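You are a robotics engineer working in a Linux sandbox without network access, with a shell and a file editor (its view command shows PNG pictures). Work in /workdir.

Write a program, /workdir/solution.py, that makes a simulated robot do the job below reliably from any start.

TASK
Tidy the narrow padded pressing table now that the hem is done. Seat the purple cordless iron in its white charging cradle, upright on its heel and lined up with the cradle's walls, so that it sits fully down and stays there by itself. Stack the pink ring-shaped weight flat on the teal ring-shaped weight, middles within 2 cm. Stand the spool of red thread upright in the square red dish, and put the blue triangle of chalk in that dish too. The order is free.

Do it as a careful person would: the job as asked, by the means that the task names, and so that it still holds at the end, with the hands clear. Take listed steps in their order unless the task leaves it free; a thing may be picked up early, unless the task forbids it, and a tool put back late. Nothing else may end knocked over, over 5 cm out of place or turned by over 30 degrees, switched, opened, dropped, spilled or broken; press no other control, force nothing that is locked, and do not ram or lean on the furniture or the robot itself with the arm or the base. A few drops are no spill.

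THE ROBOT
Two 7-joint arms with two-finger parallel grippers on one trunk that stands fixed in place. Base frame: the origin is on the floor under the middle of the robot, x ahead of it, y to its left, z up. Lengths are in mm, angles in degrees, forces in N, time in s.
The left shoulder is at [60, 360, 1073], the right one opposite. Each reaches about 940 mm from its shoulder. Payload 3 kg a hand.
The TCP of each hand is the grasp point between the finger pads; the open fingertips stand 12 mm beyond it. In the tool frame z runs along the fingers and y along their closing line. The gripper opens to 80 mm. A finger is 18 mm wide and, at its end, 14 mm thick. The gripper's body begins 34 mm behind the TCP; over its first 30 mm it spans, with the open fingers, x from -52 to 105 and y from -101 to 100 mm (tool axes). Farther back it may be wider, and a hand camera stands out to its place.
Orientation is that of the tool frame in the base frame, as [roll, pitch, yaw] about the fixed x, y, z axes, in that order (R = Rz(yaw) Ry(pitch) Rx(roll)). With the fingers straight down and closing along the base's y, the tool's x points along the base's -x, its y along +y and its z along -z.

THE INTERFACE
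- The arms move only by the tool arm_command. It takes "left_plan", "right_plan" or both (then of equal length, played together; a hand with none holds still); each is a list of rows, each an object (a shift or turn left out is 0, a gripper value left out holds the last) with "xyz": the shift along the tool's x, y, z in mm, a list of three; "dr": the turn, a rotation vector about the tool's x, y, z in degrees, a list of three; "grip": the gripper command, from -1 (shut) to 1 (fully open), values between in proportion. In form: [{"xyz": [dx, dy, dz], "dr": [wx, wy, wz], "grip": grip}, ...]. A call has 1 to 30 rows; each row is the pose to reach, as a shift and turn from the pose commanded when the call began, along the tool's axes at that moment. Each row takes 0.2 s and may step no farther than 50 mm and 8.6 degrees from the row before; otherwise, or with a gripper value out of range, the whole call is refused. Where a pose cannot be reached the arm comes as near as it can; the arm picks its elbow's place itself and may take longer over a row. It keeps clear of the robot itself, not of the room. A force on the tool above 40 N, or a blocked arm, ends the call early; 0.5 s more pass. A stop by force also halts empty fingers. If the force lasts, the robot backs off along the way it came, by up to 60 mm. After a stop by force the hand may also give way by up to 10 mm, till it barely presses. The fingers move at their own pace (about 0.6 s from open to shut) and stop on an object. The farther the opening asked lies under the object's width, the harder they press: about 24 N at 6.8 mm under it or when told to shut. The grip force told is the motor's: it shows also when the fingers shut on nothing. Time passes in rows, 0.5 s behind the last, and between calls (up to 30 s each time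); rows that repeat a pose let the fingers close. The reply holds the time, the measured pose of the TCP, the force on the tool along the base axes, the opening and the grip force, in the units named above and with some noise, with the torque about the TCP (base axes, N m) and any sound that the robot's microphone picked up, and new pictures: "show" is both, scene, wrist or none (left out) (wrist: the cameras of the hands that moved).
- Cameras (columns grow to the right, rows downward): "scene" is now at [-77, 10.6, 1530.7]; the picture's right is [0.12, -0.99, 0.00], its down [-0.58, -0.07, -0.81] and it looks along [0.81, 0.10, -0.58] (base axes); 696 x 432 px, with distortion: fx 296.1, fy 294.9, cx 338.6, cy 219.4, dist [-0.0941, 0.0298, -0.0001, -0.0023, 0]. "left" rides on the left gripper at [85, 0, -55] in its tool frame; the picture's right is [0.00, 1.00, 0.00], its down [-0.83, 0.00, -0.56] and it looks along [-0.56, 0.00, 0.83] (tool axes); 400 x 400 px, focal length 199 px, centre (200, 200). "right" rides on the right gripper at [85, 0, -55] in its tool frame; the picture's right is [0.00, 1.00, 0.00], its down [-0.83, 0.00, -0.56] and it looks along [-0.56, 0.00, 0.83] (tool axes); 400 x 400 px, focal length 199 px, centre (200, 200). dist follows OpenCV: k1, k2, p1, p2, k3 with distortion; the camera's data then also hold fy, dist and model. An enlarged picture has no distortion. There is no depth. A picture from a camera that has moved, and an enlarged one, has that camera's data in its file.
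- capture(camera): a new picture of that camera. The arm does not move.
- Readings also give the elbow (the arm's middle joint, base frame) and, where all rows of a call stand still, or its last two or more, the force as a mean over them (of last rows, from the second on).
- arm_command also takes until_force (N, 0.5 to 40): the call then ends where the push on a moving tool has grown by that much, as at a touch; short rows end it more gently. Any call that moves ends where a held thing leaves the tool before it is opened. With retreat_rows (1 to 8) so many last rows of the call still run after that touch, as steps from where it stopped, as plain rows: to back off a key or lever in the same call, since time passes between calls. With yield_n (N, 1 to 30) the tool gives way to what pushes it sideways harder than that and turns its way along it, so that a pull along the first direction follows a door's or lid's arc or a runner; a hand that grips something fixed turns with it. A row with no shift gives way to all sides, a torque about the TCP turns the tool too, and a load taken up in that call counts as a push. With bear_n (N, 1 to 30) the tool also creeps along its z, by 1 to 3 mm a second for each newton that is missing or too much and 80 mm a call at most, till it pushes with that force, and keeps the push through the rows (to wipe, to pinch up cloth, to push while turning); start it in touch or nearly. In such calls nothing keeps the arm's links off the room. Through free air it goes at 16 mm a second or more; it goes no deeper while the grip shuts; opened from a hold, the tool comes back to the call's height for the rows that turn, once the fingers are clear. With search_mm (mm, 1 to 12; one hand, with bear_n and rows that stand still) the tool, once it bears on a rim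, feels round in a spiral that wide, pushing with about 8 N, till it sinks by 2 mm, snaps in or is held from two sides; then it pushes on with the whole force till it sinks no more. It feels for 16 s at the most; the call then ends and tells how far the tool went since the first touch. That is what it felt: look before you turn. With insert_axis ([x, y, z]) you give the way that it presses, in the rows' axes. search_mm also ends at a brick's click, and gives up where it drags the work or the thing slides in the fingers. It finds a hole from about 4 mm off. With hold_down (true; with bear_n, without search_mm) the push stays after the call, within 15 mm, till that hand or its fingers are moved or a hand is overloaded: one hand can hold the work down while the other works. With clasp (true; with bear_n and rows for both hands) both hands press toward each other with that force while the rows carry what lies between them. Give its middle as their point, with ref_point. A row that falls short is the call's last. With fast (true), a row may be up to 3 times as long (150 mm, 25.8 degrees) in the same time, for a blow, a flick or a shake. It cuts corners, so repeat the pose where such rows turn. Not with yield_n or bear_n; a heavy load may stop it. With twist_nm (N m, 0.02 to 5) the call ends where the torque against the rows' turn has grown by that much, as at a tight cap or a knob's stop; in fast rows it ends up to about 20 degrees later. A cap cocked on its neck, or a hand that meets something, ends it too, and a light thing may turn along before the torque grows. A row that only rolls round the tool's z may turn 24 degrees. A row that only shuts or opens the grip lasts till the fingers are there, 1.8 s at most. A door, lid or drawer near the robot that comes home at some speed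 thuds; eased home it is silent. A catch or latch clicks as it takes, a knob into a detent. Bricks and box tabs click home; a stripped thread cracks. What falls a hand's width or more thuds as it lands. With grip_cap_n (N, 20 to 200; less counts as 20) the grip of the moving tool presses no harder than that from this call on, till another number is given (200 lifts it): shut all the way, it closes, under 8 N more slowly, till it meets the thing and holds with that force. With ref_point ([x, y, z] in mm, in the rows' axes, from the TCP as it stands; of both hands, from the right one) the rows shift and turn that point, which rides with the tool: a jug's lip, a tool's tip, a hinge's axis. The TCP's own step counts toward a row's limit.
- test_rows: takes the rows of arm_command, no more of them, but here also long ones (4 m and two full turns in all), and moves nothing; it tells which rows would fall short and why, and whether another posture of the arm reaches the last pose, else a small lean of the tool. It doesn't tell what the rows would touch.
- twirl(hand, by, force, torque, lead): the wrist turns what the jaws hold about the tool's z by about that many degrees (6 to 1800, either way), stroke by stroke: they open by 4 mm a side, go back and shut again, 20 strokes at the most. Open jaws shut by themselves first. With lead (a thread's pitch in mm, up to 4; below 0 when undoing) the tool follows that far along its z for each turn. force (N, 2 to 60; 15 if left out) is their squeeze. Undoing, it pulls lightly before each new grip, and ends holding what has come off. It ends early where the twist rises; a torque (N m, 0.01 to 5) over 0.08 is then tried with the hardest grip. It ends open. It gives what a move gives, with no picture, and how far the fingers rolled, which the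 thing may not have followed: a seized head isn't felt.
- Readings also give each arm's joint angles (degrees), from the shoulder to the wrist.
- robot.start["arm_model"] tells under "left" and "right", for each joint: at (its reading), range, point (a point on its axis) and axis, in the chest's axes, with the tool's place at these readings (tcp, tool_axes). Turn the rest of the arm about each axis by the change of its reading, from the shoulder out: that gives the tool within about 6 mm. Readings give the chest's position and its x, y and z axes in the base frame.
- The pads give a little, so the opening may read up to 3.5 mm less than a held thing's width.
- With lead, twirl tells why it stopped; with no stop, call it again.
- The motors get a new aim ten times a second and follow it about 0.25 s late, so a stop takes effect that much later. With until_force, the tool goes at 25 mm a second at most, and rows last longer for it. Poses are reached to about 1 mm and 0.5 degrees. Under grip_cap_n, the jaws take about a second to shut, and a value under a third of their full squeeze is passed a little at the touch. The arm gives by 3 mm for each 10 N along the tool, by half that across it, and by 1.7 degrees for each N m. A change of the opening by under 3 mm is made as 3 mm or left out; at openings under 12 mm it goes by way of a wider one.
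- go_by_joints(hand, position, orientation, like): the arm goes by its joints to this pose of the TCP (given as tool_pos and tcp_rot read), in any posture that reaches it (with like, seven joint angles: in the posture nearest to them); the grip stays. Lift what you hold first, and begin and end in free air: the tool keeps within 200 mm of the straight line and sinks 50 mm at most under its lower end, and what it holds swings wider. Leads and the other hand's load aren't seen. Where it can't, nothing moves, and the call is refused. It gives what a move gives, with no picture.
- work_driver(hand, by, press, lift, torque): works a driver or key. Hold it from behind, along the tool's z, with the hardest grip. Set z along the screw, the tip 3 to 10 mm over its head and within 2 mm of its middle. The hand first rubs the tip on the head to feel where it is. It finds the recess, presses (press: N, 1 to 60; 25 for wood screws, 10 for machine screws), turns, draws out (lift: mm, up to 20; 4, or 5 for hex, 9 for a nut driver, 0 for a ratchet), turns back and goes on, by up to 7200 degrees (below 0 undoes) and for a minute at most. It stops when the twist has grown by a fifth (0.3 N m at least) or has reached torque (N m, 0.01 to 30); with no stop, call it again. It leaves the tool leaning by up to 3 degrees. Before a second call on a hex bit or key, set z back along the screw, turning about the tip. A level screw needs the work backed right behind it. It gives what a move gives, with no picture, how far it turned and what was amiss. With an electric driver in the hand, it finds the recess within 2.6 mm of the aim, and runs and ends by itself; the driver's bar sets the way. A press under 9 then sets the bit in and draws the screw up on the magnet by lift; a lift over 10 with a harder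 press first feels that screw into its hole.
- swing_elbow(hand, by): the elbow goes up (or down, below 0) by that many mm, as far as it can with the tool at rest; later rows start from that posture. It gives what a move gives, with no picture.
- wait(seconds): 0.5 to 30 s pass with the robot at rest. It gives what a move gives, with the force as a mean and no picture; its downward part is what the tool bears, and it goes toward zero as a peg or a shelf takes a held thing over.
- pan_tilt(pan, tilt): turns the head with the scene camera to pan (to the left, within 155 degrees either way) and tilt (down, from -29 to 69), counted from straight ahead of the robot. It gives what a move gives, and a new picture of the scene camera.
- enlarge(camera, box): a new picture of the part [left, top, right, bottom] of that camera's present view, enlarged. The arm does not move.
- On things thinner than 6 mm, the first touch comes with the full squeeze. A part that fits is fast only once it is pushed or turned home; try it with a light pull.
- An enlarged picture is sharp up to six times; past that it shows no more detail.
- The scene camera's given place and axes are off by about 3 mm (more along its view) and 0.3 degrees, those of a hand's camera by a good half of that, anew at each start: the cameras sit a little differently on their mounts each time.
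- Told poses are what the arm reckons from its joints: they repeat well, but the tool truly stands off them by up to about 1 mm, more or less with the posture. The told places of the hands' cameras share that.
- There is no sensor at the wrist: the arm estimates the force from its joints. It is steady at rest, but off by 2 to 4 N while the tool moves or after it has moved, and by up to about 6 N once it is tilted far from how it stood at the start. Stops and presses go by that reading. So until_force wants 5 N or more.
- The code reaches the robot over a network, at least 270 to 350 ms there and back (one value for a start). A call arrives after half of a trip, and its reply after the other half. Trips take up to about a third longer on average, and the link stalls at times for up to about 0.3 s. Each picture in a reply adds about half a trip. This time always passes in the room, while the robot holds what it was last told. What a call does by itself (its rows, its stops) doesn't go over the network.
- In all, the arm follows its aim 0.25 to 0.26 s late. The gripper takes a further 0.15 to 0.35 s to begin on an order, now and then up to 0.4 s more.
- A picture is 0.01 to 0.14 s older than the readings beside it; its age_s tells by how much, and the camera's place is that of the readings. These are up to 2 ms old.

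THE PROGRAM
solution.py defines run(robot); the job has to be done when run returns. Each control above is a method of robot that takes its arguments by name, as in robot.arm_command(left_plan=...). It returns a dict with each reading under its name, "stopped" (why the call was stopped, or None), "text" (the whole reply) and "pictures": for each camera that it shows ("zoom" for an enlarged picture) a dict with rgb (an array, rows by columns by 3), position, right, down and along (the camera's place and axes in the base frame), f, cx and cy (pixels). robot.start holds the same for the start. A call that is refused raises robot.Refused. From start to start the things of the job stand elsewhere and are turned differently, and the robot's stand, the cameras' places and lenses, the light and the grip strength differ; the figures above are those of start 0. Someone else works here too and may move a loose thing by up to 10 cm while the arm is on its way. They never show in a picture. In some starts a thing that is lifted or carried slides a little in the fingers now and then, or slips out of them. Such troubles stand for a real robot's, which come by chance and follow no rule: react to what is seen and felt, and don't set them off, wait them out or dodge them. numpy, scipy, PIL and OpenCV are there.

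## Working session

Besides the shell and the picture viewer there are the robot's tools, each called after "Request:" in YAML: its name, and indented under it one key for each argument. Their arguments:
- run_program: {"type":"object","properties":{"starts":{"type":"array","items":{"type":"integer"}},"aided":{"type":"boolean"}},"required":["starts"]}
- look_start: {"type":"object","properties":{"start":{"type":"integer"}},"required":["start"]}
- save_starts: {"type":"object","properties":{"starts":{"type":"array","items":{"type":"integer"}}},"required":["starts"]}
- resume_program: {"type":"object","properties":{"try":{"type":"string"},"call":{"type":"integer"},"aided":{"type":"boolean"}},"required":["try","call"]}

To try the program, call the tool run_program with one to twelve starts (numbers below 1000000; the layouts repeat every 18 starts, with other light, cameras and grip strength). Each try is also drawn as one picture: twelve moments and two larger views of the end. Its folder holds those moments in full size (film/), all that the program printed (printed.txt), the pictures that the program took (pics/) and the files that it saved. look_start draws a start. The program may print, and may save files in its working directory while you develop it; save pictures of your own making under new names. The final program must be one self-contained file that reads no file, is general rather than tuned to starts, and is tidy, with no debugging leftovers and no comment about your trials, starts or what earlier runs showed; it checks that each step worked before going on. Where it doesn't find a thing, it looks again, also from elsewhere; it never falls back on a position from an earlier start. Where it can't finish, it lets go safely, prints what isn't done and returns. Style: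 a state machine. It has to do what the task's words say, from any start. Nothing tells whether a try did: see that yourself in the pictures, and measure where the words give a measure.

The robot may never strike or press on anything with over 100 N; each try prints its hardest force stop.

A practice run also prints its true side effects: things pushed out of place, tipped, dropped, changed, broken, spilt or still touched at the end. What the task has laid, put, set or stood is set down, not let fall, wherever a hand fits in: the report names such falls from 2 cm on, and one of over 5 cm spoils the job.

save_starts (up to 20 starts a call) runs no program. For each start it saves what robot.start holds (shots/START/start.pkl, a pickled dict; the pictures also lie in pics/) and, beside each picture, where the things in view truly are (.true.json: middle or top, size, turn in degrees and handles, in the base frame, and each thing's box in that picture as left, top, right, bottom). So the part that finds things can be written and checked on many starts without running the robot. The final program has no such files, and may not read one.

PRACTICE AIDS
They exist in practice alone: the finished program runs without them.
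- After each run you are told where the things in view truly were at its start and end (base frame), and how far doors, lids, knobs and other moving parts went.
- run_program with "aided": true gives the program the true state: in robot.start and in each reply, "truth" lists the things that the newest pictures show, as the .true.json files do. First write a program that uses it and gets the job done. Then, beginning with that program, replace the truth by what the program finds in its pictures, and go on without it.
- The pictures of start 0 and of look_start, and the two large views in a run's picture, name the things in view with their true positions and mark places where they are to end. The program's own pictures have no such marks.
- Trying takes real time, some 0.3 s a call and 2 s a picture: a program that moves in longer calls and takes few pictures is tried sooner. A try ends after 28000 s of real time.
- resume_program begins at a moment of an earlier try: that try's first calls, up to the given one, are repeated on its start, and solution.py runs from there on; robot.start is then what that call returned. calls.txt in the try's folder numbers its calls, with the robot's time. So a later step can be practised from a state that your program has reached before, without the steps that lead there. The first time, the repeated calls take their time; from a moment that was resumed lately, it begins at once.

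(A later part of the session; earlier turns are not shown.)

View /tmp/m.png

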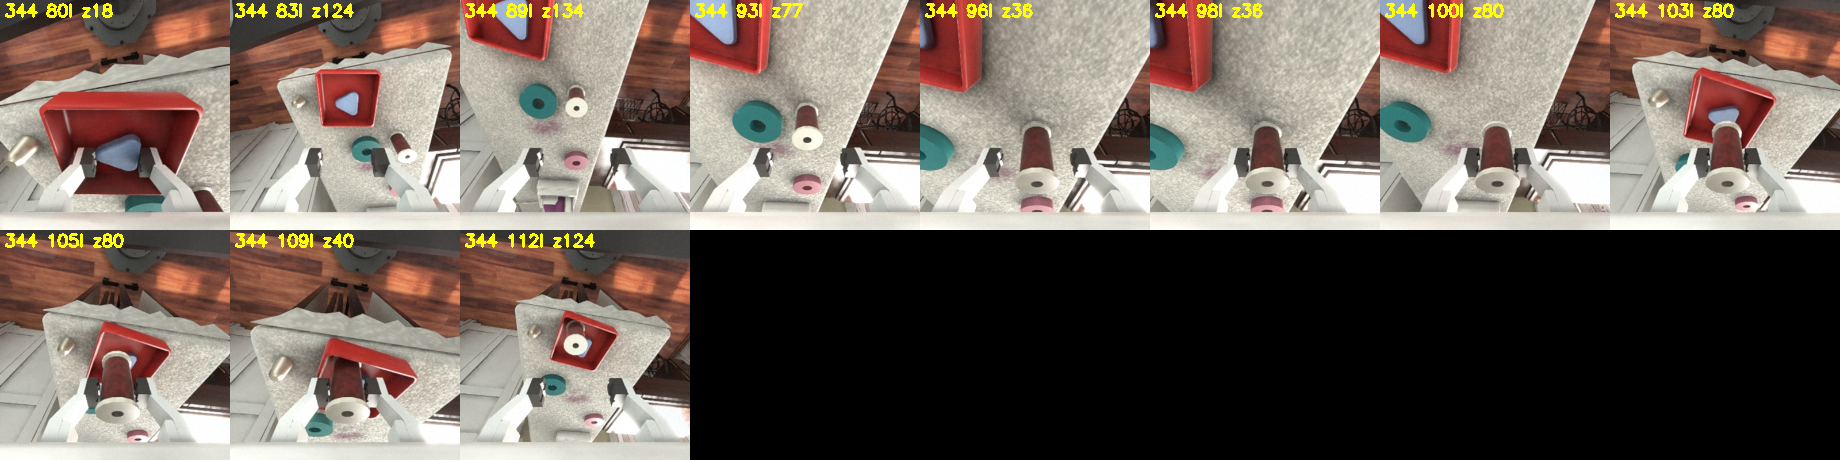

